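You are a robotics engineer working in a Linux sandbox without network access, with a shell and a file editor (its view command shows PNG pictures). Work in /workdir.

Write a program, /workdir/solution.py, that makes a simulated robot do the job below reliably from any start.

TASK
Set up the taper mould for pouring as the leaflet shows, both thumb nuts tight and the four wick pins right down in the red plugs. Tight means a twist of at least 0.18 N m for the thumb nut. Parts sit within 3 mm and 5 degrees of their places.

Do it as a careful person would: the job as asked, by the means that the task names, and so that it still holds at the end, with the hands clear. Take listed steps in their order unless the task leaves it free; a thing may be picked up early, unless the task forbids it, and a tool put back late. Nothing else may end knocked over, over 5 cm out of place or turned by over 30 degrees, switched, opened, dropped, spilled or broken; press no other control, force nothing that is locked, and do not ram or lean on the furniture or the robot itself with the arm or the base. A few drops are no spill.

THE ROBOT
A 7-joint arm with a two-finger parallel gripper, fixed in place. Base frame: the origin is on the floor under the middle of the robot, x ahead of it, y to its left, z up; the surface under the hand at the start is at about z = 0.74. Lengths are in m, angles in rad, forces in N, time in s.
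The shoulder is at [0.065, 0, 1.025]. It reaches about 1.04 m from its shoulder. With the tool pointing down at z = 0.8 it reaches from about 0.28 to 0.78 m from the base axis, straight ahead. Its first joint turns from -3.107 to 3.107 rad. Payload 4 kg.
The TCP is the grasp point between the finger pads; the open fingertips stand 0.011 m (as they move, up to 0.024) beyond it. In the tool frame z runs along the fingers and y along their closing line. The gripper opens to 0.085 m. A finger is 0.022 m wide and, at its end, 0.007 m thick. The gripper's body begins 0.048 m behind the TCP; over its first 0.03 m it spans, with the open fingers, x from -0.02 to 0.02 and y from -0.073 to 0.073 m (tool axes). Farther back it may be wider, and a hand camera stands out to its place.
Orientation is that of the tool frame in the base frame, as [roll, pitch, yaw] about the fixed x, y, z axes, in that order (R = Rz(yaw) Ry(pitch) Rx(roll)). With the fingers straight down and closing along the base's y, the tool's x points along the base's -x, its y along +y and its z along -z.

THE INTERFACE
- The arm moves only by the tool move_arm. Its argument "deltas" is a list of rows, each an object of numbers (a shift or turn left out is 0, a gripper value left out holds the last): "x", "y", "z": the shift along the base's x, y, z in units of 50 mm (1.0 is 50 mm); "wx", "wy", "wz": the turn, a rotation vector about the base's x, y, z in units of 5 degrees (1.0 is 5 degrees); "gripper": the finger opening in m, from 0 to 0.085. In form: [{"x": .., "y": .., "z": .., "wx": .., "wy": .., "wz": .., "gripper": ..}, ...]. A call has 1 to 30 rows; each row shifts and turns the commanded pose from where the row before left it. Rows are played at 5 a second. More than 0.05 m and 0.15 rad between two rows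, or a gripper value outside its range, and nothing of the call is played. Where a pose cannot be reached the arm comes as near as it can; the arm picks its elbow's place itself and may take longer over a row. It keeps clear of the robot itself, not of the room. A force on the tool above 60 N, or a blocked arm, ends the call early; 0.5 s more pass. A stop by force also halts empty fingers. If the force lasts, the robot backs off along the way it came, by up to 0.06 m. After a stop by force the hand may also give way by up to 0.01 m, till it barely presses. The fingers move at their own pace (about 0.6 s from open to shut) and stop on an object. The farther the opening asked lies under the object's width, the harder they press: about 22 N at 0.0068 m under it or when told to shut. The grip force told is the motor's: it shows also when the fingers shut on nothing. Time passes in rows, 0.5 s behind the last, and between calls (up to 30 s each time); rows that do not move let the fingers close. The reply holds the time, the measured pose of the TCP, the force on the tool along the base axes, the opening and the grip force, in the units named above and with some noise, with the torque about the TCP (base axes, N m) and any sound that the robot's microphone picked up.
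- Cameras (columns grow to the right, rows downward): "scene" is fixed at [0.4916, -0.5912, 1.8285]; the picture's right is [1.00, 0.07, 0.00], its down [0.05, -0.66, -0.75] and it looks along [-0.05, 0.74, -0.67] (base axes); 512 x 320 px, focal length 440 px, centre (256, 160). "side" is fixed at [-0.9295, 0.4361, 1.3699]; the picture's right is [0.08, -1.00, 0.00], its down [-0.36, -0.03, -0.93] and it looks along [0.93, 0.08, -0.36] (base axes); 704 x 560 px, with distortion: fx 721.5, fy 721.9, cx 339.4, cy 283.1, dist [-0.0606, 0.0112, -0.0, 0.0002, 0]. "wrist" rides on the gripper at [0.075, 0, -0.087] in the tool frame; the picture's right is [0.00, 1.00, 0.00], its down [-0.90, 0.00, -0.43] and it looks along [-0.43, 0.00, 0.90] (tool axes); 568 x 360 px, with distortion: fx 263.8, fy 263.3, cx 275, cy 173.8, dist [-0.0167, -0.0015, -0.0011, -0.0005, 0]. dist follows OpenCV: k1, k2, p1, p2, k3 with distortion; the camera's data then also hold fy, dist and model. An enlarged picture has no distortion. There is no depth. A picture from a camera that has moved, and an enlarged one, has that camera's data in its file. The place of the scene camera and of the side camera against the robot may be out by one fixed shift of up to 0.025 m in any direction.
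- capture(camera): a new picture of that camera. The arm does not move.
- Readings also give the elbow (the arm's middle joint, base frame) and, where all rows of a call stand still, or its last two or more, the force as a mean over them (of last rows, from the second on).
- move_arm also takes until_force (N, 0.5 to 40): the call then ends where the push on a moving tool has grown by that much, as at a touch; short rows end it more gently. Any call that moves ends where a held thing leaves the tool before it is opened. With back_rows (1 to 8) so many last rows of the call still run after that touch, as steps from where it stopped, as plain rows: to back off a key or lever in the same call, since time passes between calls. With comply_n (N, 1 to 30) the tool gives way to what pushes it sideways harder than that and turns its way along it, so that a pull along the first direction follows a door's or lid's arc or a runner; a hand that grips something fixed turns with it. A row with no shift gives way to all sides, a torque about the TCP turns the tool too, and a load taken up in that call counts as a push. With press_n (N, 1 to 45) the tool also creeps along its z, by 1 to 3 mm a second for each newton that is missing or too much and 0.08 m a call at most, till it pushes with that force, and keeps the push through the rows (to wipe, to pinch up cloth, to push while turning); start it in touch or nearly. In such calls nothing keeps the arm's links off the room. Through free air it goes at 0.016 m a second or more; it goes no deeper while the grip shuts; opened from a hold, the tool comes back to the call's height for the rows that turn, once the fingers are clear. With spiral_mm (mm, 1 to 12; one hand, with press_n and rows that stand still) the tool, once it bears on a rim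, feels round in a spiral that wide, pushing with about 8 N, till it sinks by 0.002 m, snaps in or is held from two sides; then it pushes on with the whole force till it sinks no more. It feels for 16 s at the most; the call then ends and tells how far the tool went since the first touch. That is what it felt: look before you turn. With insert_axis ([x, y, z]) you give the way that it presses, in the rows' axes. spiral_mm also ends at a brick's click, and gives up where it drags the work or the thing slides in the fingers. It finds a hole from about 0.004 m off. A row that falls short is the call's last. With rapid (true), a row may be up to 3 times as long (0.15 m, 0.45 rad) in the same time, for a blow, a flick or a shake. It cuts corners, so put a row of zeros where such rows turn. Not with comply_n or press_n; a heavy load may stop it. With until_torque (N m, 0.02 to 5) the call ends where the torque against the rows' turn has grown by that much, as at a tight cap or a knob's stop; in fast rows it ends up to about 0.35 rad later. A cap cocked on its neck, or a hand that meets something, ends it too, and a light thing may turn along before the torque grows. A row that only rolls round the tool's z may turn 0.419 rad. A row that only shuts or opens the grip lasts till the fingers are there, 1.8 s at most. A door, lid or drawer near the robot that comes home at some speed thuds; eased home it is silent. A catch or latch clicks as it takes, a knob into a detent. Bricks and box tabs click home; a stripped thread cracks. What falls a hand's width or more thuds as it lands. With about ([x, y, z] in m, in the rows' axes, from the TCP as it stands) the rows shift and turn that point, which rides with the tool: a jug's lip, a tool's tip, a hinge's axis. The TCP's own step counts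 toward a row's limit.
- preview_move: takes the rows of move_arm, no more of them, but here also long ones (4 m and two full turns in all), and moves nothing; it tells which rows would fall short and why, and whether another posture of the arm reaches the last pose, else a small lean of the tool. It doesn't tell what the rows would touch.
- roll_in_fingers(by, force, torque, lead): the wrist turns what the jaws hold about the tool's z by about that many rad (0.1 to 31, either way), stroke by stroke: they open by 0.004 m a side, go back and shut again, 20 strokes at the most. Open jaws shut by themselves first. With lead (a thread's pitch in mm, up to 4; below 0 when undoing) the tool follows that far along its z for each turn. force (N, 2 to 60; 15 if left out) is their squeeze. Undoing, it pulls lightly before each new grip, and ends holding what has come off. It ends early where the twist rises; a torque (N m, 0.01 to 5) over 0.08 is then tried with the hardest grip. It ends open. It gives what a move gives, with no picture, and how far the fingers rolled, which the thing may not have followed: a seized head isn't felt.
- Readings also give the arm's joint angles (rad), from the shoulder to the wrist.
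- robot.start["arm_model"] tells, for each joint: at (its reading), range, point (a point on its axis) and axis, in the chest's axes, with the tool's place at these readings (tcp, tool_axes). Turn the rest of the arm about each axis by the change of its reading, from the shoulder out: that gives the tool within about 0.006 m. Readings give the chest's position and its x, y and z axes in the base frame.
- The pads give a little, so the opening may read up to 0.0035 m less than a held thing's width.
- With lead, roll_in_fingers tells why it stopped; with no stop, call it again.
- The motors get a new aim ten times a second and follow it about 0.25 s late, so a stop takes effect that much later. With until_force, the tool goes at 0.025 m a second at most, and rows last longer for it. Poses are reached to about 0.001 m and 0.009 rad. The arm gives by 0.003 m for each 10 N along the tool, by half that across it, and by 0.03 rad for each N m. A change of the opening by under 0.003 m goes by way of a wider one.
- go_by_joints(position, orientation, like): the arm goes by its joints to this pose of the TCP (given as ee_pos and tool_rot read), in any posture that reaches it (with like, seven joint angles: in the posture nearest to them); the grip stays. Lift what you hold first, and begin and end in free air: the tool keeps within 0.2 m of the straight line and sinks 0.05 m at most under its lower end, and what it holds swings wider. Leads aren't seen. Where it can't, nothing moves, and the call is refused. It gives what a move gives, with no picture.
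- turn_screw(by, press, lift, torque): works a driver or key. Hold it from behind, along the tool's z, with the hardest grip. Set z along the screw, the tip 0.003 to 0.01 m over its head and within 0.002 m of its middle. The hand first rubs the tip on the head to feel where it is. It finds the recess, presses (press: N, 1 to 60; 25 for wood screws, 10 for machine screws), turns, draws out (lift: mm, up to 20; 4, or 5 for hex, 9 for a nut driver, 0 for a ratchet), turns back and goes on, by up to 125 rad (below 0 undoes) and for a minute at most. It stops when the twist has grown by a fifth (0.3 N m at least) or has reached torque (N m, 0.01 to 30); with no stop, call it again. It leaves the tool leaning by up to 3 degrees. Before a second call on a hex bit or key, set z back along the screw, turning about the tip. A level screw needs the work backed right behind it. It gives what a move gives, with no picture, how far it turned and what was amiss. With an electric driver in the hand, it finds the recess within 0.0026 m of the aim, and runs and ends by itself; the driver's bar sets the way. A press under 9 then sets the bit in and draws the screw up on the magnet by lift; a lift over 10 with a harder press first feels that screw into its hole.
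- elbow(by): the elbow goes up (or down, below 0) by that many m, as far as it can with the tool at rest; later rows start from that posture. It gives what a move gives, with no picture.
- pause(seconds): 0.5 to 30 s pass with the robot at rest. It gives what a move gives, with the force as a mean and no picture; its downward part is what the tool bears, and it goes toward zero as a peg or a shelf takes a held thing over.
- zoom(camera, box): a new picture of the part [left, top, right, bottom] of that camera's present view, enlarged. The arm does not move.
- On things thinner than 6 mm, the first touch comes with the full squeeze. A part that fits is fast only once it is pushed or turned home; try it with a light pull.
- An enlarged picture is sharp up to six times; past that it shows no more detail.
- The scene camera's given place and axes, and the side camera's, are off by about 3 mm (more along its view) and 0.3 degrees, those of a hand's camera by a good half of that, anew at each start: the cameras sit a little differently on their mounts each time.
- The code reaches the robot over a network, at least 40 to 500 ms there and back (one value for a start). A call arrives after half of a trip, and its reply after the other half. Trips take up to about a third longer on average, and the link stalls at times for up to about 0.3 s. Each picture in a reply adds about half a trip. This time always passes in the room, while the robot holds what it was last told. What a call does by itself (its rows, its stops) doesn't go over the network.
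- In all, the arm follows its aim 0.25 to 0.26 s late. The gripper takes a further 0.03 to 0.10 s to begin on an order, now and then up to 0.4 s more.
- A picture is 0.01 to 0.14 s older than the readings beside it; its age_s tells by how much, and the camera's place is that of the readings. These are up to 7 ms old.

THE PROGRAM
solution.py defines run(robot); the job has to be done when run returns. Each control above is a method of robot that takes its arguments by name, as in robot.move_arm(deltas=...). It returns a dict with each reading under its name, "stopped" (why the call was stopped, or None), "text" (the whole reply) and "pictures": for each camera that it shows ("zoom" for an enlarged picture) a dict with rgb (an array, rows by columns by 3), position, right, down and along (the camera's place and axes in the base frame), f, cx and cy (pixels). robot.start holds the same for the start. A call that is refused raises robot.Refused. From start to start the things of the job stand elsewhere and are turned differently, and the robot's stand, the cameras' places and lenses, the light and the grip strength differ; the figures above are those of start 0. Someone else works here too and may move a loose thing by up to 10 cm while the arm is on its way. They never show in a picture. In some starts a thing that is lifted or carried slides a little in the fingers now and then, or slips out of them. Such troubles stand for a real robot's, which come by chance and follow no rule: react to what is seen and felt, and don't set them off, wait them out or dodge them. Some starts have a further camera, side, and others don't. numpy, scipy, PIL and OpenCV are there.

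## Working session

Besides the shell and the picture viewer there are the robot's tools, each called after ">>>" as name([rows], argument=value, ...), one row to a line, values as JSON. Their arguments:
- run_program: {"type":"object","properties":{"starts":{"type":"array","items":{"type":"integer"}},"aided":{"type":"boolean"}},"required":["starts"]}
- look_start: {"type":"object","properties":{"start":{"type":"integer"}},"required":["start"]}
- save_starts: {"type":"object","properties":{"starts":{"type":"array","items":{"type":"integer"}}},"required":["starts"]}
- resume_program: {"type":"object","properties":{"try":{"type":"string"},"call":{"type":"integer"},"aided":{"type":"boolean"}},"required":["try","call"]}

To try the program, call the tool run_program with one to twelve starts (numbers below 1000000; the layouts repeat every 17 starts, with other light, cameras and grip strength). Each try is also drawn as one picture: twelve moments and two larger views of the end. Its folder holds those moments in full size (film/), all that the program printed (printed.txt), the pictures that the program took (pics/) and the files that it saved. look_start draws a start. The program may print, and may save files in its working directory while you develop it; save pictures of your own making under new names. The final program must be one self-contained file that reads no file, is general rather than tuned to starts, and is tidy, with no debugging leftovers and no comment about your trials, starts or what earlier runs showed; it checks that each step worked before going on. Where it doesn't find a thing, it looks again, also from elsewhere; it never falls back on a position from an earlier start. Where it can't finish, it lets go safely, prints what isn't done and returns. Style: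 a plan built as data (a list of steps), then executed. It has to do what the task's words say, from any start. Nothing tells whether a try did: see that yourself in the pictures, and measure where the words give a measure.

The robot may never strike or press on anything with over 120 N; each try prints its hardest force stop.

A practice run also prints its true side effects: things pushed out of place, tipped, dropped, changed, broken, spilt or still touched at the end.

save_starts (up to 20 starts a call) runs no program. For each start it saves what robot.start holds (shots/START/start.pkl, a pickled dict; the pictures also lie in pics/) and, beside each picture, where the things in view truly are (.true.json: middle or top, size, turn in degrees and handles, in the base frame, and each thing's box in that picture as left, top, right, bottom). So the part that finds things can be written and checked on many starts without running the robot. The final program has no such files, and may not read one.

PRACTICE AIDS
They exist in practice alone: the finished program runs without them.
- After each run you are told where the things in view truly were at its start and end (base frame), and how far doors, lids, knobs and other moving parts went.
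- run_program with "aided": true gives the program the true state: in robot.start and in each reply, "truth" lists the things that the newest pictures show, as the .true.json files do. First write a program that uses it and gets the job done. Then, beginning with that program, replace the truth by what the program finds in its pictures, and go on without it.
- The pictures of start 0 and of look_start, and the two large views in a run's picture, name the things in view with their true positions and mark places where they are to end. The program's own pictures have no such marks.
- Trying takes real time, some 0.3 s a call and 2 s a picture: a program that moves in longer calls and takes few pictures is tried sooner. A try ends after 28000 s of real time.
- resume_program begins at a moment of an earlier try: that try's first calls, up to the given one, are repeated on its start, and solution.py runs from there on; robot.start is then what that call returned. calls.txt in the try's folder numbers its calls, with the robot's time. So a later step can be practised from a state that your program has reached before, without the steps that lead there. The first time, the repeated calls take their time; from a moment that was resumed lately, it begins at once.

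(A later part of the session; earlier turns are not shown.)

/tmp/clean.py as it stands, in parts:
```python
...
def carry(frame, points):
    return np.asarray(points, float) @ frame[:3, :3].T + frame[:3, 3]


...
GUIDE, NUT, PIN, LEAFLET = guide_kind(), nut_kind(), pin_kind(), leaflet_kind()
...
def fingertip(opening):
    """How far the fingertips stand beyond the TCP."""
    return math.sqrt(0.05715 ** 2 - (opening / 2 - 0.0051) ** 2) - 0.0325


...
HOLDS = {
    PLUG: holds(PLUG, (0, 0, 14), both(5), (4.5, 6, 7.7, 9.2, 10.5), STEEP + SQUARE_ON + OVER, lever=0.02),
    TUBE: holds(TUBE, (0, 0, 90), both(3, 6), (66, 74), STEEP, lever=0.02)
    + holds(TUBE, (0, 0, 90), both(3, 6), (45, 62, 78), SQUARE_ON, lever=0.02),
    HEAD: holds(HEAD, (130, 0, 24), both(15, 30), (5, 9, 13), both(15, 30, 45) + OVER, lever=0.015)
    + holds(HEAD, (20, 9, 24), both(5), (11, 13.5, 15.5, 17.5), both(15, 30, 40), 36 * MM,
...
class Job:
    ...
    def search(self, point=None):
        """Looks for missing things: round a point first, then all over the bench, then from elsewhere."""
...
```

```bash
cd /workdir; python3 - <<'E'
import re,glob
n=0
for f in sorted(glob.glob('runs/0[12]*/trace.txt')):
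    out=[];cur=None
    for l in open(f):
        m=re.match(r"> screw \('nut', (-?\d+)",l)
        if m: cur=[]; out.append(cur)
        m=re.search(r"roll\[0\] \{'by': ([\d.]+).*'torque': ([\d.]+).*fingers rolled: ([\d.]+)",l)
        if m and cur is not None: cur.append('%.1f%s'%(float(m[3]),'*' if 'asked for' in l else ''))
    if out and len(out)<12: print(f.split('/')[1],' | '.join(' '.join(c) for c in out))
E
sed -n 495,520p runs/028_start156/trace.txt | cut -c1-220
```

```text
019_start120 16.8 12.6 2.1
019_start121 16.1 12.6 2.8 | 15.7 12.6 10.4* | 4.3* | 3.4* | 3.2* | 0.4*
019_start122 15.4 12.6 3.5 | 16.2 12.6 9.7* | 3.6* | 0.8* | 2.8* | 0.0*
019_start123 16.4 12.6 2.4 | 15.4 12.7 11.3* | 4.1* | 3.0* | 3.8* | 10.5 1.2*
019_start124 15.5 13.8 2.1 | 15.9 12.6 10.3* | 5.0* | 0.5* | 3.3* | 0.4*
019_start125 15.4 14.0 2.1 | 16.1 12.6 10.3* | 5.0* | 0.6* | 3.0* | 0.7*
019_start126 15.5 15.7 | 15.7 12.6 10.7* | 4.7* | 0.5* | 2.8* | 0.8*
019_start127 15.4 12.6 3.5 | 16.1 12.6 10.3* | 4.9* | 0.9* | 2.5* | 0.0*
019_start128 15.2 12.9 3.3 | 15.9 12.6 10.7* | 5.1* | 1.1* | 2.9* | 0.2*
019_start129 15.5 13.8 2.1 | 0.2* | 16.1 12.6 10.5* | 4.2* | 1.1* | 4.0* | 0.0*
019_start131 16.2 15.2 | 16.2 12.6 10.0* | 4.1* | 2.5* | 8.0 0.7* | 0.9*
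019_start134 15.2 12.6 3.7 | 16.1 15.7 7.1* | 4.1* | 0.8* | 2.8* | 0.0*
025_start140 16.4 12.6 2.4 | 15.7 12.4 11.2* | 5.0* | 0.2* | 2.7* | 0.0*
025_start142 16.8 12.6 2.1 | 16.1 15.7 6.7* | 4.1* | 1.2* | 3.0* | 0.0*
025_start143 15.5 15.7 | 15.7 12.6 10.7* | 5.1* | 2.1* | 2.1* | 0.4*
025_start144 15.2 12.7 3.5 | 16.1 15.7 6.5* | 5.6* | 1.1* | 6.4* | 0.2*
025_start145 15.7 12.4 3.3 | 15.9 12.6 10.1* | 3.2* | 0.9* | 2.8* | 0.0*
025_start146 16.8 12.6 2.1 | 16.1 12.6 9.7* | 4.8* | 0.8* | 3.6* | 0.0*
025_start147 14.3 13.6 3.5 | 15.5 12.7 10.5* | 5.5* | 0.9* | 2.1* | 0.0*
025_start148 16.2 12.6 2.6 | 16.2 12.6 9.7* | 4.4* | 0.6* | 2.8* | 0.7*
025_start149 16.8 12.6 2.1 | 16.6 12.6 10.5* | 4.4* | 1.1* | 2.9* | 0.2*
025_start150 15.4 12.6 3.5 | 15.9 15.7 7.1* | 3.8* | 1.2* | 2.8* | 0.2*
025_start151 15.4 15.7 | 16.1 12.6 10.3* | 4.7* | 0.9* | 3.1* | 0.0*
028_start152 15.5 12.6 3.3 | 15.9 12.6 10.3* | 3.6* | 1.0* | 3.3* | 0.2*
028_start153 15.5 12.6 3.3 | 15.7 12.6 10.6* | 4.1* | 3.0* | 2.8* | 0.8*
028_start154 13.6 12.6 5.2 | 15.9 12.6 10.2* | 4.1* | 0.8* | 2.8* | 0.0*
028_start157 16.4 12.6 2.4 | 15.5 12.6 10.3* | 4.0* | 1.4* | 3.2* | 0.0*
028_start158 16.8 12.6 2.1 | 15.9 12.6 10.7* | 5.0* | 0.9* | 3.0* | 0.0*
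028_start159 15.5 13.8 2.1 | 16.1 15.7 7.0* | 4.4* | 1.1* | 3.4* | 0.0*
028_start160 15.5 12.6 3.3 | 15.9 12.4 10.9* | 4.1* | 1.3* | 2.3* | 4.4*
028_start161 15.4 12.4 3.7 | 16.1 12.6 10.7* | 3.9* | 1.9* | 2.8* | 0.5*
028_start162 15.5 12.6 3.3 | 15.9 12.6 10.4* | 5.4* | 0.7* | 1.9* | 0.0*
028_start163 16.8 12.6 2.1 | 16.1 12.6 10.3* | 5.1* | 0.9* | 2.5* | 0.0*
   #362 t890 elbo[0] {'by': 0.3} p [ 518.5 -112.0  973.0] F [ 0.2  0.1 -0.5] w85.1 j2 0.9 j3 -0.3 j7 2.4 
   #364 t898 move[30]  p [ 450.9   30.0  945.4] F [-0.3 -0.5  0.2] w85.1 j2 0.4 j3 0.4 j7 -0.4 
   #365 t901 move[11]  p [ 422.1   65.4  938.8] F [ 0.0  0.5  0.1] w85.1 j2 0.3 j3 0.5 j7 -1.4 
   #366 t902 elbo[0] {'by': 0.3} p [ 422.1   65.4  938.8] F [ 0.0 -0.2  0.8] w85.1 j2 0.3 j3 0.5 j7 -1.4 
   #368 t910 move[30]  p [431.3 -10.7 938.7] F [-0.4 -0.5 -0.9] w85.1 j2 0.3 j3 -0.0 j7 1.6 
   #369 t911 move[4]  p [431.9 -14.4 938.7] F [-0.3 -0.5 -0.7] w85.1 j2 0.3 j3 -0.0 j7 1.7 
     fit base pics [363, 367, 370] q0.91 d [ 0.1  0.0  0.0] rot [-0.0  0.0  0.0] foot0.0 err [ 0.5 -0.3  0.1] i120
     fit nut pics [363, 367, 370] q0.07 d [-0.6  0.6 -0.5] rot [ 0.1 -1.8 -0.0] foot141.5 err [228.1  30.0  -7.4] i121
     fit nut pics [363, 367, 370] q0.05 d [-1.1 -1.2  1.5] rot [-0.0 -0.2  0.0] foot147.5 err [227.6  28.2  -1.4] i122
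     fit nut pics [363, 367, 370] q0.75 d [-0.2  0.4  5.4] rot [-0.8 -2.0 -0.0] foot147.4 err [ 0.4  0.4 -1.5] i123
     fit nut pics [363, 367, 370] q0.76 d [-0.2  0.4  1.4] rot [-0.9 -2.0 -0.0] foot147.4 err [ 0.4  0.4 -1.5] i124
> search
> place ('nut', -115)
> screw ('nut', -115)
   #371 t918 move[19]  p [ 313.6   10.7  945.7] F [-0.8 -0.3  0.6] w40.2 j2 0.0 j3 0.1 j7 0.1 
> check_mould
     fit head pics [372] q0.99 d [-0.6  0.4 -0.0] rot [ 0.0 -0.0 -0.0] foot110.0 err [-0.1  0.1 -1.0] i125
   #373 t920 move[6]  p [ 314.2    9.5  945.5] F [ 0.1  0.5  0.3] w40.2 j2 0.0 j3 0.1 j7 0.1 
   #374 t923 move[4] {'until_force': 6} p [ 313.5    8.9  916.2] F [ 0.1  1.0 -0.2] w40.2 j2 0.1 j3 0.1 j7 0.1 
   #375 t924 move[2] {'until_force': 6} p [ 313.7   10.4  916.5] F [ 0.3 -1.5 -1.3] w40.2 j2 0.1 j3 0.1 j7 0.1 
   #376 t936 roll[0] {'by': 31, 'force': 15, 'torque': 0.06, 'lead': 1.0} p [ 313.7   10.2  916.5] F [-0.1 -0.1 -0.3] w37.2 j2 0.1 j3 0.1 j7 0.1 the twist at the wrist rose to the torque asked for fingers rolled: 0.035
      moment [ 0.0 -2.0  0.0]
   #377 t939 move[5] {'until_force': 20} p [ 314.1   10.5  961.8] F [-0.3 -0.4  0.7] w37.2 j2 -0.0 j3 0.1 j7 0.1 
> check_seat ('nut', -115)
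     fit nut pics [378] q0.94 d [-0.3  0.4  4.6] rot [-0.4 -0.7 -0.0] foot146.6 err [ 0.2  0.5 -2.3] i126
   truth [('base', 427, 26, 817, 0), ('plug', 496, 35, 764, 0), ('plug', 450, 29, 764, 0), ('plug', 358, 16, 764, 0), ('plug', 404, 22, 764, 0), ('tube', 450, 29, 811, 0), ('tube', 496, 35, 811, 0), ('tube', 358, 16, 811
```

```bash
cd /workdir; n=$(grep -n "> place ('tube', -69)" runs/028_start155/trace.txt | head -1 | cut -d: -f1); sed -n "$n,+30p" runs/028_start155/trace.txt | cut -c1-260; echo; grep -n -B14 -A8 "PRACTICE DROP" runs/028_start160/trace.txt | cut -c1-200; grep -n "> take ('head'\|> study\|> drag\|> stage" runs/028_start160/trace.txt
```

```text
> place ('tube', -69)
> fetch ('tube', -69)
> take ('tube', [335.0, 373.0, 783.0], 1) cost 0.1 tilt 1/0 open 44
   #285 t573 move[13]  p [ 333.3  372.7  937.8] F [-0.4 -0.4  0.6] w43.4 j2 0.5 j3 -0.2 j7 0.5 
     fit tube pics [287] q0.95 d [-0.4  0.6  1.5] rot [ 0.2  0.7 -0.0] foot0.2 err [ 0.1 -0.2 -0.8] i91
     fit tube pics [287] q0.93 d [-0.0  0.5  0.0] rot [-0.0  0.0 -0.0] foot0.0 err [ 0.1  0.3 -1.0] i92
     fit tube pics [287] q0.95 d [-0.0 -0.3  0.3] rot [-0.6 -0.0  0.0] foot0.3 err [ 0.1 -0.1 -0.7] i93
   #288 t577 move[4] {'until_force': 6} p [ 334.7  374.3  878.1] F [ 0.4 -0.1  0.0] w43.4 j2 0.6 j3 -0.1 j7 0.5 
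     fit tube pics [287, 289] q0.93 d [-0.1 -0.4  0.4] rot [-0.6  0.0  0.0] foot0.4 err [-0.0 -0.1 -0.6] i94
     fit tube pics [287, 289] q0.91 d [ 0.0  0.3  0.0] rot [-0.0 -0.0 -0.0] foot0.0 err [ 0.0  0.2 -1.0] i95
     fit tube pics [289] q0.89 d [-0.0 -0.3  0.2] rot [-0.5 -0.0  0.0] foot0.2 err [-0.0 -0.1 -0.8] i96
   #290 t580 move[6] {'until_force': 6} p [ 335.2  374.5  829.6] F [ 0.7 -0.8  0.3] w43.4 j2 0.6 j3 -0.1 j7 0.5 
   #291 t581 move[2]  p [ 335.3  374.6  829.8] F [ 0.2  0.6 -0.2] w25.7 j2 0.6 j3 -0.1 j7 0.5 
   #292 t584 move[5] {'until_force': 20} p [ 335.3  374.8  879.6] F [-0.1 -0.7 -0.6] w25.7 j2 0.6 j3 -0.1 j7 0.5 
> approach ('tube', -69)
   #293 t587 move[22]  p [  416.9   312.8  1004.4] F [ 2.2 -2.0  0.0] w0.0 j2 0.4 j3 -0.1 j7 0.6 stopped in row 11: the held thing left the tool; the commanded pose is now the measured one heard: thud, thud, thud
!! Setback the tube has left the fingers
> recover
   #294 t590 move[5] {'until_force': 20} p [  414.7   315.4  1054.7] F [ 0.0 -0.1 -0.6] w0.0 j2 0.4 j3 -0.1 j7 0.6 
> inspect
   #295 t597 move[30]  p [  553.8    80.7  1024.7] F [-0.4  0.1 -0.1] w84.6 j2 0.4 j3 0.5 j7 -1.5 
   #296 t598 elbo[0] {'by': 0.3} p [  553.6    80.6  1024.5] F [ 0.1 -0.7 -0.5] w84.6 j2 0.4 j3 0.3 j7 -1.6 
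   #298 t603 move[18]  p [ 426.0  233.4  974.5] F [ 0.2 -0.1  0.8] w84.6 j2 0.4 j3 0.2 j7 -2.0 
   #300 t608 move[22]  p [  595.0   212.1  1024.0] F [-0.1  0.5  0.3] w84.6 j2 0.9 j3 -0.2 j7 0.6 
   #302 t613 move[22]  p [ 551.7   29.0  972.8] F [ 0.4 -0.8  0.1] w84.6 j2 1.0 j3 -0.7 j7 2.2 
   #303 t615 elbo[0] {'by': 0.3} p [ 551.7   29.2  972.9] F [-0.9  0.4  0.0] w84.6 j2 1.0 j3 -0.3 j7 2.4 
   #305 t622 move[30]  p [ 531.0  161.5  937.1] F [ 0.8  0.1 -1.2] w84.6 j2 0.6 j3 0.5 j7 -0.3 
   #306 t623 elbo[0] {'by': 0.3} p [ 531.3  161.4  937.4] F [-0.3  0.0  0.7] w84.6 j2 0.5 j3 0.2 j7 -0.5 
   #308 t630 move[30]  p [ 609.0  141.4  937.3] F [-0.8  0.2 -0.3] w84.6 j2 0.8 j3 -0.5 j7 2.4 
   #309 t631 move[2]  p [ 609.0  141.4  937.5] F [-0.7  0.0  0.3] w84.6 j2 0.8 j3 -0.5 j7 2.4 
   #310 t633 elbo[0] {'by': 0.3} p [ 609.7  141.7  937.9] F [-0.4 -0.6 -0.5] w84.6 j2 0.7 j3 0.0 j7 2.7 

307-     fit head pics [220] q0.97 d [-0.8  0.4 -0.2] rot [ 0.5  0.6  0.1] foot-0.6 err [-0.4 -0.1 -1.6] i80
308-     fit head pics [220] q0.97 d [-0.0  0.1 -0.0] rot [ 0.0  0.0 -0.0] foot-0.0 err [-0.4  0.0 -1.0] i81
309-     fit head pics [220] q0.97 d [ 0.0 -0.1 -0.6] rot [ 0.4  0.1  0.0] foot-0.6 err [-0.4 -0.1 -1.6] i82
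310-   #221 t458 move[8] {'until_force': 6} p [ 337.4  728.6  811.7] F [-1.1  0.3  0.4] w66.4 j2 1.2 j3 -0.3 j7 0.4 
311-     fit head pics [220, 222] q0.96 d [ 0.1 -0.1 -0.1] rot [ 0.2 -0.0  0.0] foot-0.1 err [-0.4 -0.1 -1.1] i83
312-     fit head pics [220, 222] q0.96 d [-0.0  0.1 -0.0] rot [ 0.0  0.0 -0.0] foot-0.0 err [-0.4 -0.0 -1.0] i84
313-     fit head pics [222] q0.94 d [ 0.0 -0.2  0.0] rot [ 0.3 -0.1  0.0] foot0.0 err [-0.4 -0.3 -1.0] i85
314-   #223 t461 move[6] {'until_force': 6} p [ 339.0  729.0  767.7] F [-0.2  0.8  0.1] w66.4 j2 1.3 j3 -0.3 j7 0.4 
315-   #224 t462 move[2]  p [ 339.2  728.9  768.6] F [-0.2 -0.2 -0.3] w48.0 j2 1.3 j3 -0.3 j7 0.4 
316-   #225 t465 move[5] {'until_force': 20} p [ 339.3  728.2  818.0] F [-0.1  0.4 -3.2] w48.0 j2 1.2 j3 -0.3 j7 0.4 
317-> set_down
318-   #226 t468 move[10]  p [  302.2   670.4  1008.8] F [-0.2  0.0 -2.7] w48.0 j2 0.9 j3 -0.3 j7 0.4 
319-   #227 t469 move[2]  p [  301.9   670.9  1008.6] F [-0.2 -0.2  0.0] w68.0 j2 0.9 j3 -0.3 j7 0.4  heard: thud
320-   #228 t470 move[2]  p [  301.9   670.9  1008.4] F [ 0.9  0.5  0.6] w0.0 j2 0.9 j3 -0.3 j7 0.4 
321:** PRACTICE DROP head [  301.9   670.9  1008.4]
322-!! Setback the head has left the fingers
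323-> recover
324-   #229 t473 move[4] {'until_force': 20} p [  301.7   671.2  1053.0] F [-0.4  0.4  0.1] w0.0 j2 0.9 j3 -0.3 j7 0.4 
325-> inspect
326-   #230 t480 move[28]  p [  503.9   345.9  1024.6] F [-0.1 -0.9  0.4] w85.4 j2 0.6 j3 0.2 j7 -1.7 
327-   #232 t484 move[18]  p [ 321.1  422.5  971.7] F [-0.7  0.2 -0.1] w85.4 j2 0.5 j3 0.2 j7 -1.9 
328-   #234 t489 move[21]  p [  437.1   433.3  1025.1] F [ 0.3  0.1  0.1] w85.4 j2 0.9 j3 -0.3 j7 0.6 
329-   #236 t494 move[21]  p [ 481.3  267.6  973.8] F [ 0.3  1.1  1.0] w85.4 j2 1.1 j3 -0.8 j7 2.2 
304:> stage ('head', [338.0, 765.0, 743.0], 1)
305:> take ('head', [338.0, 765.0, 743.0], 1) cost 3.8 tilt 15/15 open 66
349:> study ('head', [308.0, 708.0, 742.0], 1)
359:> stage ('head', [307.0, 708.0, 742.0], 0)
360:> take ('head', [307.0, 708.0, 742.0], 0) cost 1.7 tilt 15/15 open 66
383:> take ('head', [100.0, 651.0, 743.0], 0) cost 0.4 tilt 0/0 open 66
```

View /workdir/runs/028_start160/film.png

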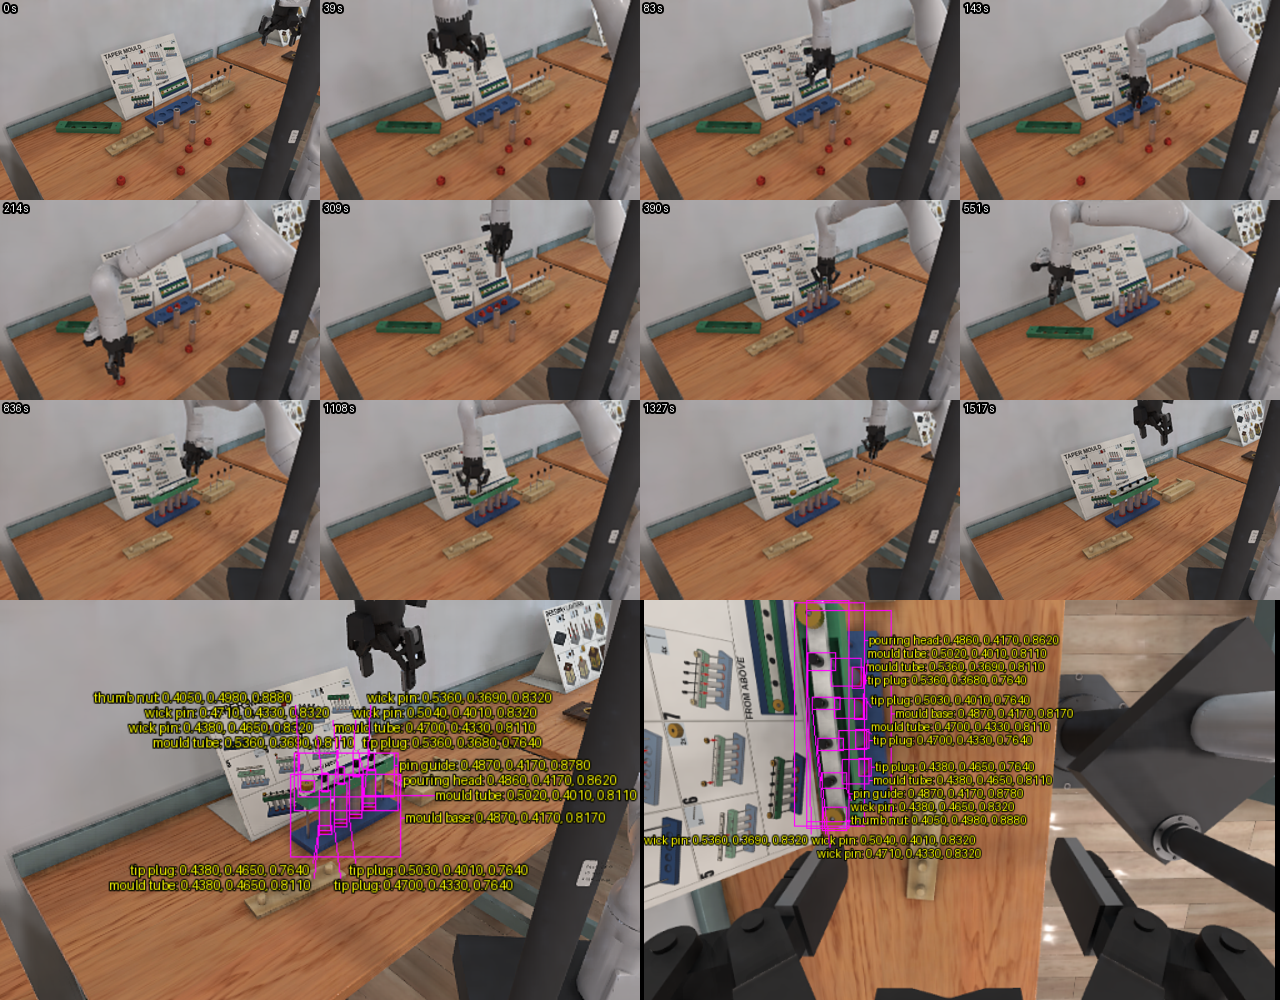

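```bash
cd /workdir; python3 - <<'E'
import re,glob
v=[];pr=[]
for f in sorted(glob.glob('runs/0[12][5-9]*/trace.txt')):
    L=open(f).read().split('\n')
    idx=[i for i,l in enumerate(L) if l.startswith('> screw')]
    if idx:
        i=idx[0]
        j=next((k for k in range(i,len(L)) if L[k].startswith('> check_seat')),None)
        if j:
            c=[]
            for l in L[j+1:]:
                if not l.startswith('     fit'): break
                c.append((float(re.search(r' q([\d.]+)',l)[1]),float(re.search(r'foot([\d.]+)',l)[1])))
            v.append(max(c)[1])
print(sorted(v))
E
grep -h calib runs/028*/trace.txt | cut -c1-100
for s in 157 162 163; do echo == $s; grep -n -B12 -m1 "did not close\|not as it was seen" runs/028_start$s/trace.txt | cut -c1-190; grep -A200 -m1 "did not close\|not as it was seen" runs/028_start$s/trace.txt | grep -m2 "> study\|> take"; done
```

```text
[141.7, 141.8, 142.0, 142.0, 142.0, 142.1, 142.1, 142.2, 142.2, 142.3, 142.4, 142.4, 142.4, 142.4, 142.4, 142.4, 142.5, 142.7, 142.7, 142.8, 142.8, 142.9, 142.9, 142.9, 143.0, 143.1, 143.2, 143.3, 143.4, 143.4, 143.4, 143.5, 143.6, 146.6]
   calib 6 [-1.4 -0.3 -0.5] [-1.1 -2.4  0.3] q0.99 err [-0.8  0.2  0.3]
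   calib 6 [-1.6 -0.7  1.0] [-0.3  0.6  1.1] q1.00 err [-0.0  0.2  0.4]
   calib 6 [-0.3 -0.2  2.5] [ 1.8 -0.0  0.1] q0.97 err [ 0.3  0.6  0.5]
   calib 6 [-1.0 -0.4  2.8] [ 1.5  1.4  0.1] q1.00 err [-0.5  0.5  0.3]
   calib 6 [ 1.3 -2.0  2.8] [ 0.3  2.4  4.1] q0.98 err [ 0.4 -1.3  0.3]
   calib 6 [-1.5  0.6  1.7] [-0.8  1.2  1.0] q0.98 err [ 0.1 -0.2  0.6]
   calib 6 [-0.3 -0.4 -1.3] [-0.8 -2.2  0.2] q1.00 err [-0.4  0.1  0.5]
   calib 6 [ 0.1  1.7  3.2] [-0.8  1.3  0.5] q0.99 err [ 0.3 -0.6  0.4]
   calib 5 [-0.0  0.2  1.1] [ 0.5  0.0  1.4] q0.99 err [-0.7  0.5 -0.0]
   calib 6 [ 2.2 -0.9  3.4] [-0.8 -0.5  4.2] q0.97 err [-0.4  0.4 -0.1]
   calib 6 [ 0.0  0.5 -0.5] [ 1.2  1.6  1.1] q0.99 err [-0.7 -0.5  0.3]
   calib 6 [-0.1  1.2 -2.0] [ 2.4  0.2 -0.3] q0.98 err [ 0.4  0.6  0.6]
== 157
469-     fit guide pics [291] q1.00 d [-0.0 -0.0  0.0] rot [-0.1  0.1 -0.0] foot12.5 err [ 0.4 -0.2 -0.5] i168
470-   #292 t639 move[8] {'until_force': 6} p [ 709.6  349.9  811.3] F [ 0.0  0.5 -0.3] w37.6 j2 1.3 j3 0.4 j7 -1.2 
471-     fit guide pics [291, 293] q1.00 d [ 0.1  0.2 -0.3] rot [-1.0  1.3  0.0] foot12.1 err [ 0.5 -0.0 -0.9] i169
472-     fit guide pics [291, 293] q0.99 d [-0.0 -0.1  0.4] rot [ 0.0  0.0 -0.0] foot12.5 err [ 0.5 -0.1 -0.5] i170
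473-     fit guide pics [293] q0.98 d [ 0.0  0.0 -0.1] rot [ 0.1  0.1  0.0] foot12.4 err [ 0.5 -0.1 -0.6] i171
474-   #294 t642 move[5] {'until_force': 6} p [ 709.7  349.7  784.6] F [ 0.7 -0.4  0.2] w37.6 j2 1.5 j3 0.5 j7 -1.3 
475-   #295 t643 move[2] {'until_force': 6} p [ 708.7  349.8  784.6] F [-0.2 -0.1 -0.7] w37.6 j2 1.4 j3 0.5 j7 -1.3 
476-   #296 t644 move[2] {'until_force': 6} p [ 708.8  349.7  784.6] F [ 0.4 -0.6 -0.2] w37.6 j2 1.4 j3 0.5 j7 -1.3 
477-   #297 t645 move[2] {'until_force': 6} p [ 708.9  349.0  784.1] F [ 0.1  0.2  0.1] w37.6 j2 1.5 j3 0.5 j7 -1.3 
478-   #298 t646 move[2] {'until_force': 6} p [ 708.8  349.3  784.4] F [-0.6  0.5  0.2] w37.6 j2 1.5 j3 0.5 j7 -1.3 
479-   #299 t648 move[2]  p [ 708.8  349.3  784.3] F [-0.1  0.4 -0.3] w0.2 j2 1.5 j3 0.5 j7 -1.3 
480-   #300 t649 move[2]  p [ 708.7  349.2  783.4] F [ 0.0 -0.5 -0.7] w38.1 j2 1.5 j3 0.5 j7 -1.3 
481:!! Setback the fingers did not close on the guide
> study ('guide', [708.0, 348.0, 754.0], 3)
> take ('guide', [707.0, 347.0, 756.0], 0) cost 4.6 tilt 10/10 open 38
== 162
45-> search
46-> place ('plug', -23)
47-> fetch ('plug', -23)
48-> take ('plug', [213.0, 554.0, 746.0], 0) cost 3.1 tilt 0/0 open 47
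49-   #67 t121 move[21]  p [ 214.8  554.0  923.6] F [-0.2  0.1  0.4] w47.1 j2 0.7 j3 -0.1 j7 -0.5 
50-     fit plug pics [69] q0.94 d [-0.3  0.3  0.3] rot [ 0.0 -0.3  0.0] foot-0.4 err [-0.5  0.1 -1.2] i0
51-     fit plug pics [69] q0.97 d [-0.0 -0.0  0.0] rot [-0.0  0.0 -0.0] foot-0.5 err [-0.5  0.1 -1.3] i1
52-     fit plug pics [69] q0.96 d [ 0.0  0.0  0.1] rot [-0.2  0.1 -0.0] foot-0.4 err [-0.5  0.1 -1.2] i2
53-   #70 t127 move[7] {'until_force': 6} p [ 210.7  552.0  811.1] F [ 0.5  0.3  0.9] w47.1 j2 0.9 j3 -0.1 j7 -0.5 
54-     fit plug pics [69, 71] q0.47 d [ 0.0  0.0  0.2] rot [-0.2  0.1 -0.0] foot-0.3 err [ 54.5 -41.9  -1.2] i3
55-     fit plug pics [69, 71] q0.48 d [-0.0 -0.0  0.0] rot [-0.0  0.0 -0.0] foot-0.5 err [ 54.5 -41.9  -1.3] i4
56-     fit plug pics [71] q0.00 d [ 0.0  0.0  0.0] rot [ 0.0  0.0  0.0] foot-0.5 err [ 54.5 -41.9  -1.3] i5
57:!! Setback the plug is not as it was seen
> study ('plug', [158.0, 595.0, 746.0], 1)
> take ('plug', [157.0, 595.0, 746.0], 0) cost 3.1 tilt 0/0 open 47
== 163
505-   #369 t960 go_b[0]  p [ 331.2 -159.6 1136.2] F [-0.7 -0.2  0.5] w36.4 j2 -0.2 j3 1.3 j7 -2.5 
506-   #370 t963 go_b[0]  p [ 330.8 -159.7 1136.6] F [ 0.7  0.4  0.1] w36.4 j2 -0.1 j3 1.0 j7 -2.2 
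507-   #371 t965 go_b[0]  p [ 330.8 -159.6 1136.7] F [-0.5 -0.1  0.1] w36.4 j2 -0.0 j3 0.6 j7 -2.2 
508-   #372 t967 go_b[0]  p [ 382.4 -190.1 1135.8] F [-0.4  0.7 -0.2] w36.4 j2 0.1 j3 0.0 j7 -2.2 
509-   #373 t971 move[12]  p [ 475.6 -348.1  937.5] F [-0.4  1.3  0.2] w44.4 j2 0.6 j3 0.0 j7 -1.8 
510-     fit nut pics [375] q0.96 d [-0.1  0.0  0.9] rot [ 0.2 -0.2  0.0] foot-0.6 err [ 140.0 -186.9 -144.5] i126
511-     fit nut pics [375] q0.96 d [-0.2 -0.1  0.0] rot [ 0.0  0.0  0.0] foot0.0 err [ 139.8 -187.0 -143.9] i127
512-     fit nut pics [375] q0.97 d [-0.0  0.0  0.1] rot [ 0.3 -0.0  0.0] foot0.1 err [ 139.7 -187.0 -143.8] i128
513-   #376 t978 move[8] {'until_force': 6} p [ 475.2 -348.9  802.6] F [-0.4 -1.0 -0.6] w44.4 j2 0.8 j3 0.0 j7 -1.8 
514-     fit nut pics [375, 377] q0.49 d [-0.1 -0.0  0.3] rot [ 0.5 -0.1  0.0] foot0.3 err [ 139.7 -187.0 -143.6] i129
515-     fit nut pics [375, 377] q0.48 d [ 0.1  0.0  0.0] rot [ 0.0  0.0  0.0] foot0.0 err [ 139.8 -187.0 -143.9] i130
516-     fit nut pics [377] q0.00 d [ 0.0  0.0  0.0] rot [ 0.0  0.0  0.0] foot0.0 err [ 139.8 -187.0 -143.9] i131
517:!! Setback the nut is not as it was seen
> study ('nut', [406.0, -417.0, 748.0], 1)
> take ('nut', [406.0, -417.0, 748.0], 1) cost 2.7 tilt 1/0 open 44
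```

```bash
cd /workdir; sed -n 462,470p runs/028_start157/trace.txt | cut -c1-200; grep -A200 -m1 "did not close" runs/028_start157/trace.txt | grep -A22 -m1 "> take" | cut -c1-200; cat > /tmp/h3.py <<'E'
import sys; sys.path.insert(0,'/workdir/dev')
import fake; from fake import *
for h in HOLDS[GUIDE]:
    tl=h.tool; tip=carry(tl,[0,0,fingertip(h.width)])
    ang=math.degrees(math.atan2(tl[0,2],-tl[2,2]))
    if abs(tip[0])<0.001: print('ang%.0f'%ang,(tip*1e3).round(1),'cost %.1f'%h.cost,'tcp z',tl[2,3]*1e3+751.5)
E
python3 /tmp/h3.py
```

```text
> place ('guide', 0)
> fetch ('guide', 0)
> take ('guide', [711.0, 351.0, 755.0], 4) cost 4.8 tilt 4/0 open 38
   #288 t631 move[18]  p [ 685.1  337.0  936.4] F [ 0.5  0.0 -0.1] w37.6 j2 1.1 j3 0.4 j7 -1.2 
   #289 t632 elbo[0] {'by': 0.3} p [ 685.1  336.9  936.6] F [ 0.1  0.7  0.1] w37.6 j2 1.1 j3 0.4 j7 -1.2 
     fit guide pics [291] q1.00 d [-0.0 -0.5  0.9] rot [-0.2  0.4 -0.0] foot12.4 err [ 0.4 -0.2 -0.6] i166
     fit guide pics [291] q1.00 d [ 0.0 -0.0  0.1] rot [-0.0  0.0 -0.0] foot12.5 err [ 0.4 -0.2 -0.5] i167
     fit guide pics [291] q1.00 d [-0.0 -0.0  0.0] rot [-0.1  0.1 -0.0] foot12.5 err [ 0.4 -0.2 -0.5] i168
   #292 t639 move[8] {'until_force': 6} p [ 709.6  349.9  811.3] F [ 0.0  0.5 -0.3] w37.6 j2 1.3 j3 0.4 j7 -1.2 
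> take ('guide', [707.0, 347.0, 756.0], 0) cost 4.6 tilt 10/10 open 38
   #344 t749 move[30]  p [ 669.1  351.3  926.3] F [ 0.1 -0.2 -0.2] w38.5 j2 1.1 j3 0.2 j7 -1.3 
   #345 t750 move[3]  p [ 669.0  352.8  926.1] F [ 0.5  0.6  0.3] w38.5 j2 1.1 j3 0.2 j7 -1.3 
     fit guide pics [347] q0.99 d [ 0.2 -0.1 -0.6] rot [-0.2  0.4  0.1] foot12.0 err [-0.4  0.2 -1.0] i175
     fit guide pics [347] q1.00 d [-0.1  0.0  0.1] rot [ 0.0  0.0 -0.0] foot12.1 err [-0.4  0.2 -0.9] i176
     fit guide pics [347] q0.99 d [ 0.1 -0.0 -0.1] rot [ 0.1  0.3  0.0] foot12.0 err [-0.4  0.2 -1.0] i177
   #348 t757 move[7] {'until_force': 6} p [ 690.0  365.7  809.4] F [-0.2 -0.4 -0.5] w38.5 j2 1.3 j3 0.2 j7 -1.4 
     fit guide pics [347, 349] q0.98 d [ 0.2 -0.0 -0.3] rot [-0.2  0.7  0.0] foot11.8 err [-0.2  0.2 -1.2] i178
     fit guide pics [347, 349] q0.97 d [-0.1  0.1  0.3] rot [ 0.0  0.0 -0.0] foot12.1 err [-0.3  0.2 -0.9] i179
     fit guide pics [349] q0.97 d [ 0.1 -0.0 -0.1] rot [ 0.2  0.2  0.0] foot11.9 err [-0.2  0.2 -1.1] i180
   #350 t760 move[5] {'until_force': 6} p [ 690.8  364.5  776.8] F [-0.6  0.2  0.9] w38.5 j2 1.3 j3 0.2 j7 -1.4 
   #351 t761 move[2]  p [ 690.8  365.1  777.4] F [ 0.6 -1.1  1.0] w19.9 j2 1.3 j3 0.2 j7 -1.4 
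   #352 t763 move[3] {'until_force': 20} p [ 691.1  365.1  797.9] F [-0.4  1.3 -0.4] w19.9 j2 1.3 j3 0.2 j7 -1.4 
> approach ('guide', 0)
   #353 t769 move[24]  p [ 461.4  288.5  967.6] F [ 0.3  0.1 -1.1] w19.9 j2 0.5 j3 -0.2 j7 0.0 
> check_mould
     fit head pics [354] q0.95 d [ 0.1  0.1  0.0] rot [-0.0  0.0  0.0] foot110.0 err [ 0.2 -0.1 -1.0] i181
> set_in ('guide', 0)
> look_in_hand
     fit guide pics [355] q0.83 d [ 0.3 -0.5 -1.0] rot [-0.1  0.2  0.0] foot199.3 err [-0.1  0.1  0.2] i182
   #356 t772 move[9]  p [ 389.6  359.5  982.1] F [-0.7  0.5 -1.3] w19.9 j2 0.4 j3 -0.3 j7 -0.2 
   #357 t776 move[4] {'until_force': 6} p [ 389.7  358.9  924.5] F [ 0.3  0.6 -0.5] w19.9 j2 0.5 j3 -0.3 j7 -0.2 
> look_in_hand
ang0 [ 0.00  0.00  1.60] cost 0.6 tcp z 777.5395512802831
ang0 [ 0.00  0.00  2.60] cost 1.5 tcp z 778.5395512802831
ang0 [ 0.00  0.00  3.60] cost 2.9 tcp z 779.5395512802831
ang-10 [ 0.00  0.00  1.60] cost 0.0 tcp z 777.1682595809623
ang-10 [ 0.00  0.00  2.60] cost 0.3 tcp z 778.1682595809623
ang-10 [ 0.00  0.00  3.60] cost 1.2 tcp z 779.1682595809623
ang10 [ 0.00  0.00  1.60] cost 0.0 tcp z 777.1682595809623
ang10 [ 0.00  0.00  2.60] cost 0.3 tcp z 778.1682595809623
ang10 [ 0.00  0.00  3.60] cost 1.2 tcp z 779.1682595809623
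ang-20 [ 0.00  0.00  1.60] cost 0.0 tcp z 776.0656659934009
ang-20 [ 0.00  0.00  2.60] cost 0.0 tcp z 777.0656659934009
ang-20 [ 0.00  0.00  3.60] cost 0.0 tcp z 778.0656659934009
ang20 [ 0.00  0.00  1.60] cost 0.0 tcp z 776.0656659934009
ang20 [ 0.00  0.00  2.60] cost 0.0 tcp z 777.0656659934009
ang20 [ 0.00  0.00  3.60] cost 0.0 tcp z 778.0656659934009
```

```bash
cd /workdir && ls && ls dev src && wc -l src/*.py && cat src/e_arm.py
```

```text
dev
pics
runs
shots
solution.py
src
start0
dev:
build.sh
collect1.py
collect2.py
dims.py
dims2.py
drop.py
drops.txt
ed.py
exp.py
exp1.py
exp2.py
exp3.py
fake.py
leaf.py
lib0.py
lint.py
meas.py
mont.py
mount1.pkl
mount10.pkl
pinset.py
rebias.py
rec.py
show.py
showc.py
slots
sol.py
stat.py
tfind.py
tplan.py
trace.py
tstudy.py
util.py
vfit.py
vmask.py
w0.pkl
w1.pkl
w10.pkl
w11.pkl
w12.pkl
w13.pkl
w14.pkl
w15.pkl
w16.pkl
w2.pkl
w3.pkl
w4.pkl
w5.pkl
w6.pkl
w7.pkl
w8.pkl
w9.pkl

src:
a_geometry.py
b_parts.py
c_vision.py
d_finder.py
e_arm.py
f_planner.py
g_scene.py
h_job.py
   162 src/a_geometry.py
   109 src/b_parts.py
   238 src/c_vision.py
   253 src/d_finder.py
   227 src/e_arm.py
   243 src/f_planner.py
   254 src/g_scene.py
   593 src/h_job.py
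  2079 total
# ---------------------------------------------------------------------------------------------------
# The arm and its hand
# ---------------------------------------------------------------------------------------------------

SHOULDER = np.array([0.06, 0, 1.025])
MAST = np.array([-0.12, 0])
UPPER_ARM, FOREARM, WRIST = 0.4208, 0.3143, 0.3095
LONGEST_SPAN, SHARPEST_BEND = UPPER_ARM + FOREARM - 0.012, 1.95
LENS = pose((0.075, 0, -0.087), turn(-25.4 * DEG * Y) @ turn(90 * DEG * Z))
FULL_OPENING, SHUT = 0.085, 1.2 * MM


def fingertip(opening):
    """How far the fingertips stand beyond the TCP."""
    return math.sqrt(0.05715 ** 2 - (opening / 2 - 0.0051) ** 2) - 0.0325


@functools.lru_cache(maxsize=64)
def hand(opening):
    """The solids of the gripper and its camera, in the tool frame."""
    gap, tip = opening / 2 / MM, fingertip(opening) / MM
    solids = [block(20, 43, (-100, -48)), drum(38, (-170, -98)), drum(47, (-350, -170)),
              block((-54, -30), 18, (-121, -81)), block((30, 98), 22, (-128, -81)),
              block((30, 78), 43, (-162, -137)), block(18, max(68, gap + 31), (-100, -60))]
    for side in (-1, 1):
        solids += [block(11, (side * gap, side * (gap + 7)), (tip - 6, tip)),
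                   block(11, (side * gap, side * (gap + 14)), (tip - 43, tip - 6)),
                   block(18, (side * gap, side * (gap + 31)), (tip - 62, tip - 41))]
    return solids


@functools.lru_cache(maxsize=64)
def hand_corners(opening):
    return skin(hand(opening), 0.05)


def pointing(heading, pitch=0.0):
    """The orientation with the fingers down, tipped by `pitch` toward the camera's heading."""
    return turn(heading * Z) @ turn(-pitch * Y) @ np.diag([-1.0, 1, -1])


def bearing(point):
    return math.atan2(point[1] - SHOULDER[1], point[0] - SHOULDER[0])


def posture(tool):
    """The span from shoulder to wrist that a pose needs, and its joint angles with the elbow up."""
    wrist = tool[:3, 3] - WRIST * tool[:3, 2]
    reach = wrist - SHOULDER
    span = norm(reach)
    elbow = math.acos(np.clip((span ** 2 - UPPER_ARM ** 2 - FOREARM ** 2) / (2 * UPPER_ARM * FOREARM), -1, 1))
    shoulder = math.acos(reach[2] / span) - math.atan2(FOREARM * math.sin(elbow), UPPER_ARM + FOREARM * math.cos(elbow))
    last = (turn(bearing(wrist) * Z) @ turn((shoulder + elbow) * Y)).T @ tool[:3, :3] @ turn(math.pi * Z)
    return span, [bearing(wrist), shoulder, 0.0, elbow, -math.atan2(last[1, 2], last[0, 2]),
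                  math.acos(np.clip(last[2, 2], -1, 1)), -math.atan2(last[2, 1], -last[2, 0])]


def in_reach(tool):
    """Whether the arm is long enough for a pose, and its wrist bends far enough."""
    span, angles = posture(tool)
    return span < LONGEST_SPAN and angles[5] < SHARPEST_BEND


def joints(tool):
    """The joint angles for a pose; None if it is out of easy reach."""
    span, angles = posture(tool)
    free = norm((tool[:3, 3] - WRIST * tool[:3, 2])[:2] - MAST) > 0.3 and abs(angles[4]) < 1.5 and abs(angles[6]) < 2.8
    return angles if free and 0.3 < span < LONGEST_SPAN and 0.15 < angles[5] < SHARPEST_BEND else None


def polar(tool):
    """A pose as bearing, radius, height, spin and tilt. Even steps in these never unwind the wrist."""
    angle = bearing(tool[:3, 3])
    rotation = turn(-angle * Z) @ tool[:3, :3]
    tilt = swing(-Z, rotation[:, 2])
    level = turn(-tilt) @ rotation
    return np.array([angle, norm((tool[:3, 3] - SHOULDER)[:2]), tool[2, 3],
                     math.atan2(level[1, 0], level[0, 0]), tilt[0], tilt[1]])


def from_polar(angle, radius, height, spin, tilt_x, tilt_y):
    around = turn(angle * Z)
    return pose(SHOULDER * (X + Y) + radius * around[:, 0] + height * Z,
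                around @ turn([tilt_x, tilt_y, 0]) @ pointing(spin + math.pi))


def sweep(start, end, step=0.04):
    """Poses on an arc round the shoulder."""
    a, b = polar(start), polar(end)
    change = b - a
    length = norm([change[0] * max(a[1], b[1]), change[1], change[2]])
    count = math.ceil(max(length / step, (abs(change[0]) + norm(change[3:])) / 0.13, 1))
    return [from_polar(*(a + change * (k + 1) / count)) for k in range(count)]


def between(start, end, share):
    moved = turned(start, turn_between(start, end) * share, start[:3, 3])
    return shifted(moved, (end[:3, 3] - start[:3, 3]) * share)


def line(start, end, step=0.04):
    """Poses on a straight line."""
    count = math.ceil(max(norm(end[:3, 3] - start[:3, 3]) / step, norm(turn_between(start, end)) / 0.13, 1))
    return [between(start, end, (k + 1) / count) for k in range(count)]


class Arm:
    """Moves the robot and takes pictures with the hand camera."""

    def __init__(self, robot):
        self.robot = robot
        self.mount = np.eye(4)
        self.note(robot.start)
        start = robot.start["pictures"]["wrist"]
        self.focal, self.centre = start["f"], np.array([start["cx"], start["cy"]])
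        self.size = np.array(start["rgb"].shape[1::-1])

    def note(self, reply, aim=None):
        """Keeps a reply's readings; returns whether the call ran to its end.

        Rows count from the commanded pose, which is reckoned halfway between the aim and the reading.
        """
        self.reply, self.width = reply, reply["gripper_width"]
        self.tool = self.aim = pose(reply["ee_pos"], Rotation.from_euler("xyz", reply["tool_rot"]).as_matrix())
        if aim is not None and not reply["stopped"] and self.near(aim, 2.5 * MM):
            self.aim = between(aim, self.tool, 0.5)
        return not reply["stopped"]

    def follow(self, poses, opening=None, **options):
        """Moves through some poses; tells if it came to their end."""
        while poses:
            poses = line(self.aim, poses[0], 0.048) + poses[1:]
            part, poses, rows = poses[:29], poses[29:], []
            for start, end in zip([self.aim] + part, part):
                values = [*(end[:3, 3] - start[:3, 3]) / 0.05, *turn_between(start, end) / (5 * DEG)]
                rows.append(dict(zip(("x", "y", "z", "wx", "wy", "wz"), map(float, values))))
            if opening is not None:
                rows[0]["gripper"] = float(opening)
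            ran = self.note(self.robot.move_arm(deltas=rows + [{}], **options), part[-1])
            if not ran or not self.near(part[-1], 0.015):
                return False
        return True

    def go(self, tool, step=0.04, **options):
        return self.follow(line(self.tool, tool, step), **options)

    def shift(self, vector, step=0.04, **options):
        return self.go(shifted(self.tool, vector), step, **options)

    def miss(self, tool, points=((0, 0, 0),)):
        """How far some points that ride with the tool are from where a pose would have them."""
        return carry(tool, points) - carry(self.tool, points)

    def near(self, tool, tolerance):
        return norm(self.miss(tool, np.eye(3) * 0.05), axis=1).max() < tolerance

    def settle(self, tool, tolerance, points=((0, 0, 0),)):
        """Corrects the pose, all but its height, till the points are within a tolerance."""
        for _ in range(4):
            if norm(self.miss(tool, points)[:, :2], axis=1).max() < tolerance:
                break
            self.go(shifted(tool, (self.tool[2, 3] - tool[2, 3]) * Z), 0.01, until_force=6)

    def grip(self, opening):
        self.note(self.robot.move_arm(deltas=[{"gripper": float(opening)}, {}]), self.aim)

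    def feel_in(self):
        """Presses down and feels round for the way in."""
        self.note(self.robot.move_arm(deltas=[{}] * 5, press_n=12, spiral_mm=2.5, insert_axis=[0, 0, -1]))

    def stroke(self, slide, pressing):
        """Slides the fingertips slowly sideways, if asked with a light press on what is under them."""
        options = {"press_n": 3, "insert_axis": [0, 0, -1]} if pressing else {}
        self.follow([self.tool] * 4 + line(self.tool, shifted(self.tool, slide), 4 * MM), until_force=12, **options)

    def roll(self, turns, twist):
        """Screws a nut on by so many turns or till it takes a twist; tells if it took that."""
        made, tight = 0, False
        for _ in range(6):
            if made < turns - 0.1 and not tight:
                angle = min(31, 2 * math.pi * (turns - made))
                self.note(self.robot.roll_in_fingers(by=angle, force=15, torque=twist, lead=PITCH / MM))
                made += abs(self.reply["fingers rolled"]) / (2 * math.pi)
                tight = "torque asked for" in (self.reply["stopped"] or "")
        return tight

    def lift_elbow(self):
        """Brings an elbow that has sagged aside back up, unless that would turn the shoulder round."""
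        angles, usual = self.reply["joint angles"], joints(self.tool)
        if usual and abs(angles[2]) > 0.4 and angles[1] * usual[1] > 0:
            self.note(self.robot.elbow(by=0.3), self.aim)

    def tangled(self):
        angles = self.reply["joint angles"]
        return abs(angles[2]) > 1.5 or abs(angles[6]) > 2.8

    def untangle(self):
        """In free air, stands the upper arm upright, and there turns the shoulder back under it bit by bit."""
        angles, angle = self.reply["joint angles"], bearing(self.tool[:3, 3])
        height, spin = SHOULDER[2] + UPPER_ARM - WRIST, np.clip(angles[6], -2.2, 2.2)
        most = np.clip(angles[2], -3 - angle, 3 - angle)
        for twist in np.linspace(most, 0, math.ceil(abs(most) / 0.6) + 1):
            tool = from_polar(angle, FOREARM if twist else FOREARM + 0.06, height, spin, 0, 0)
            orientation = Rotation.from_matrix(tool[:3, :3]).as_euler("xyz")
            like = np.add(joints(tool), (twist, 0, twist, 0, 0, 0, 0))
            with contextlib.suppress(self.robot.Refused):
                self.note(self.robot.go_by_joints(position=tool[:3, 3].tolist(), orientation=orientation.tolist(),
                                                  like=like.tolist()))

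    def picture(self, box):
        """A picture of a part of the camera's view, given in shares of its width and height."""
        pixels = [float(edge) for edge in np.multiply(box, np.tile(self.size, 2))]
        view = View(self.robot.zoom(camera="wrist", box=pixels)["pictures"]["zoom"])
        view.camera = view.camera @ self.mount
        view.screens = [(self.tool, hand(self.width + 2 * MM))]
        return view

    def picture_of(self, points, margin=0.15):
        """A picture enlarged on some points, as far as the camera sees them."""
        local = carry(inverse(self.tool @ LENS), points)
        shares = np.clip((self.centre + self.focal * local[:, :2] / np.maximum(local[:, 2:], 0.01)) / self.size, 0, 1)
        low, high = shares.min(0), shares.max(0)
        half = np.clip((0.5 + margin) * (high - low).max(), 1 / 12, 0.499)
        middle = np.clip((low + high) / 2, half + 1e-4, 1 - half - 1e-4)
        return self.picture([*(middle - half), *(middle + half)])
```

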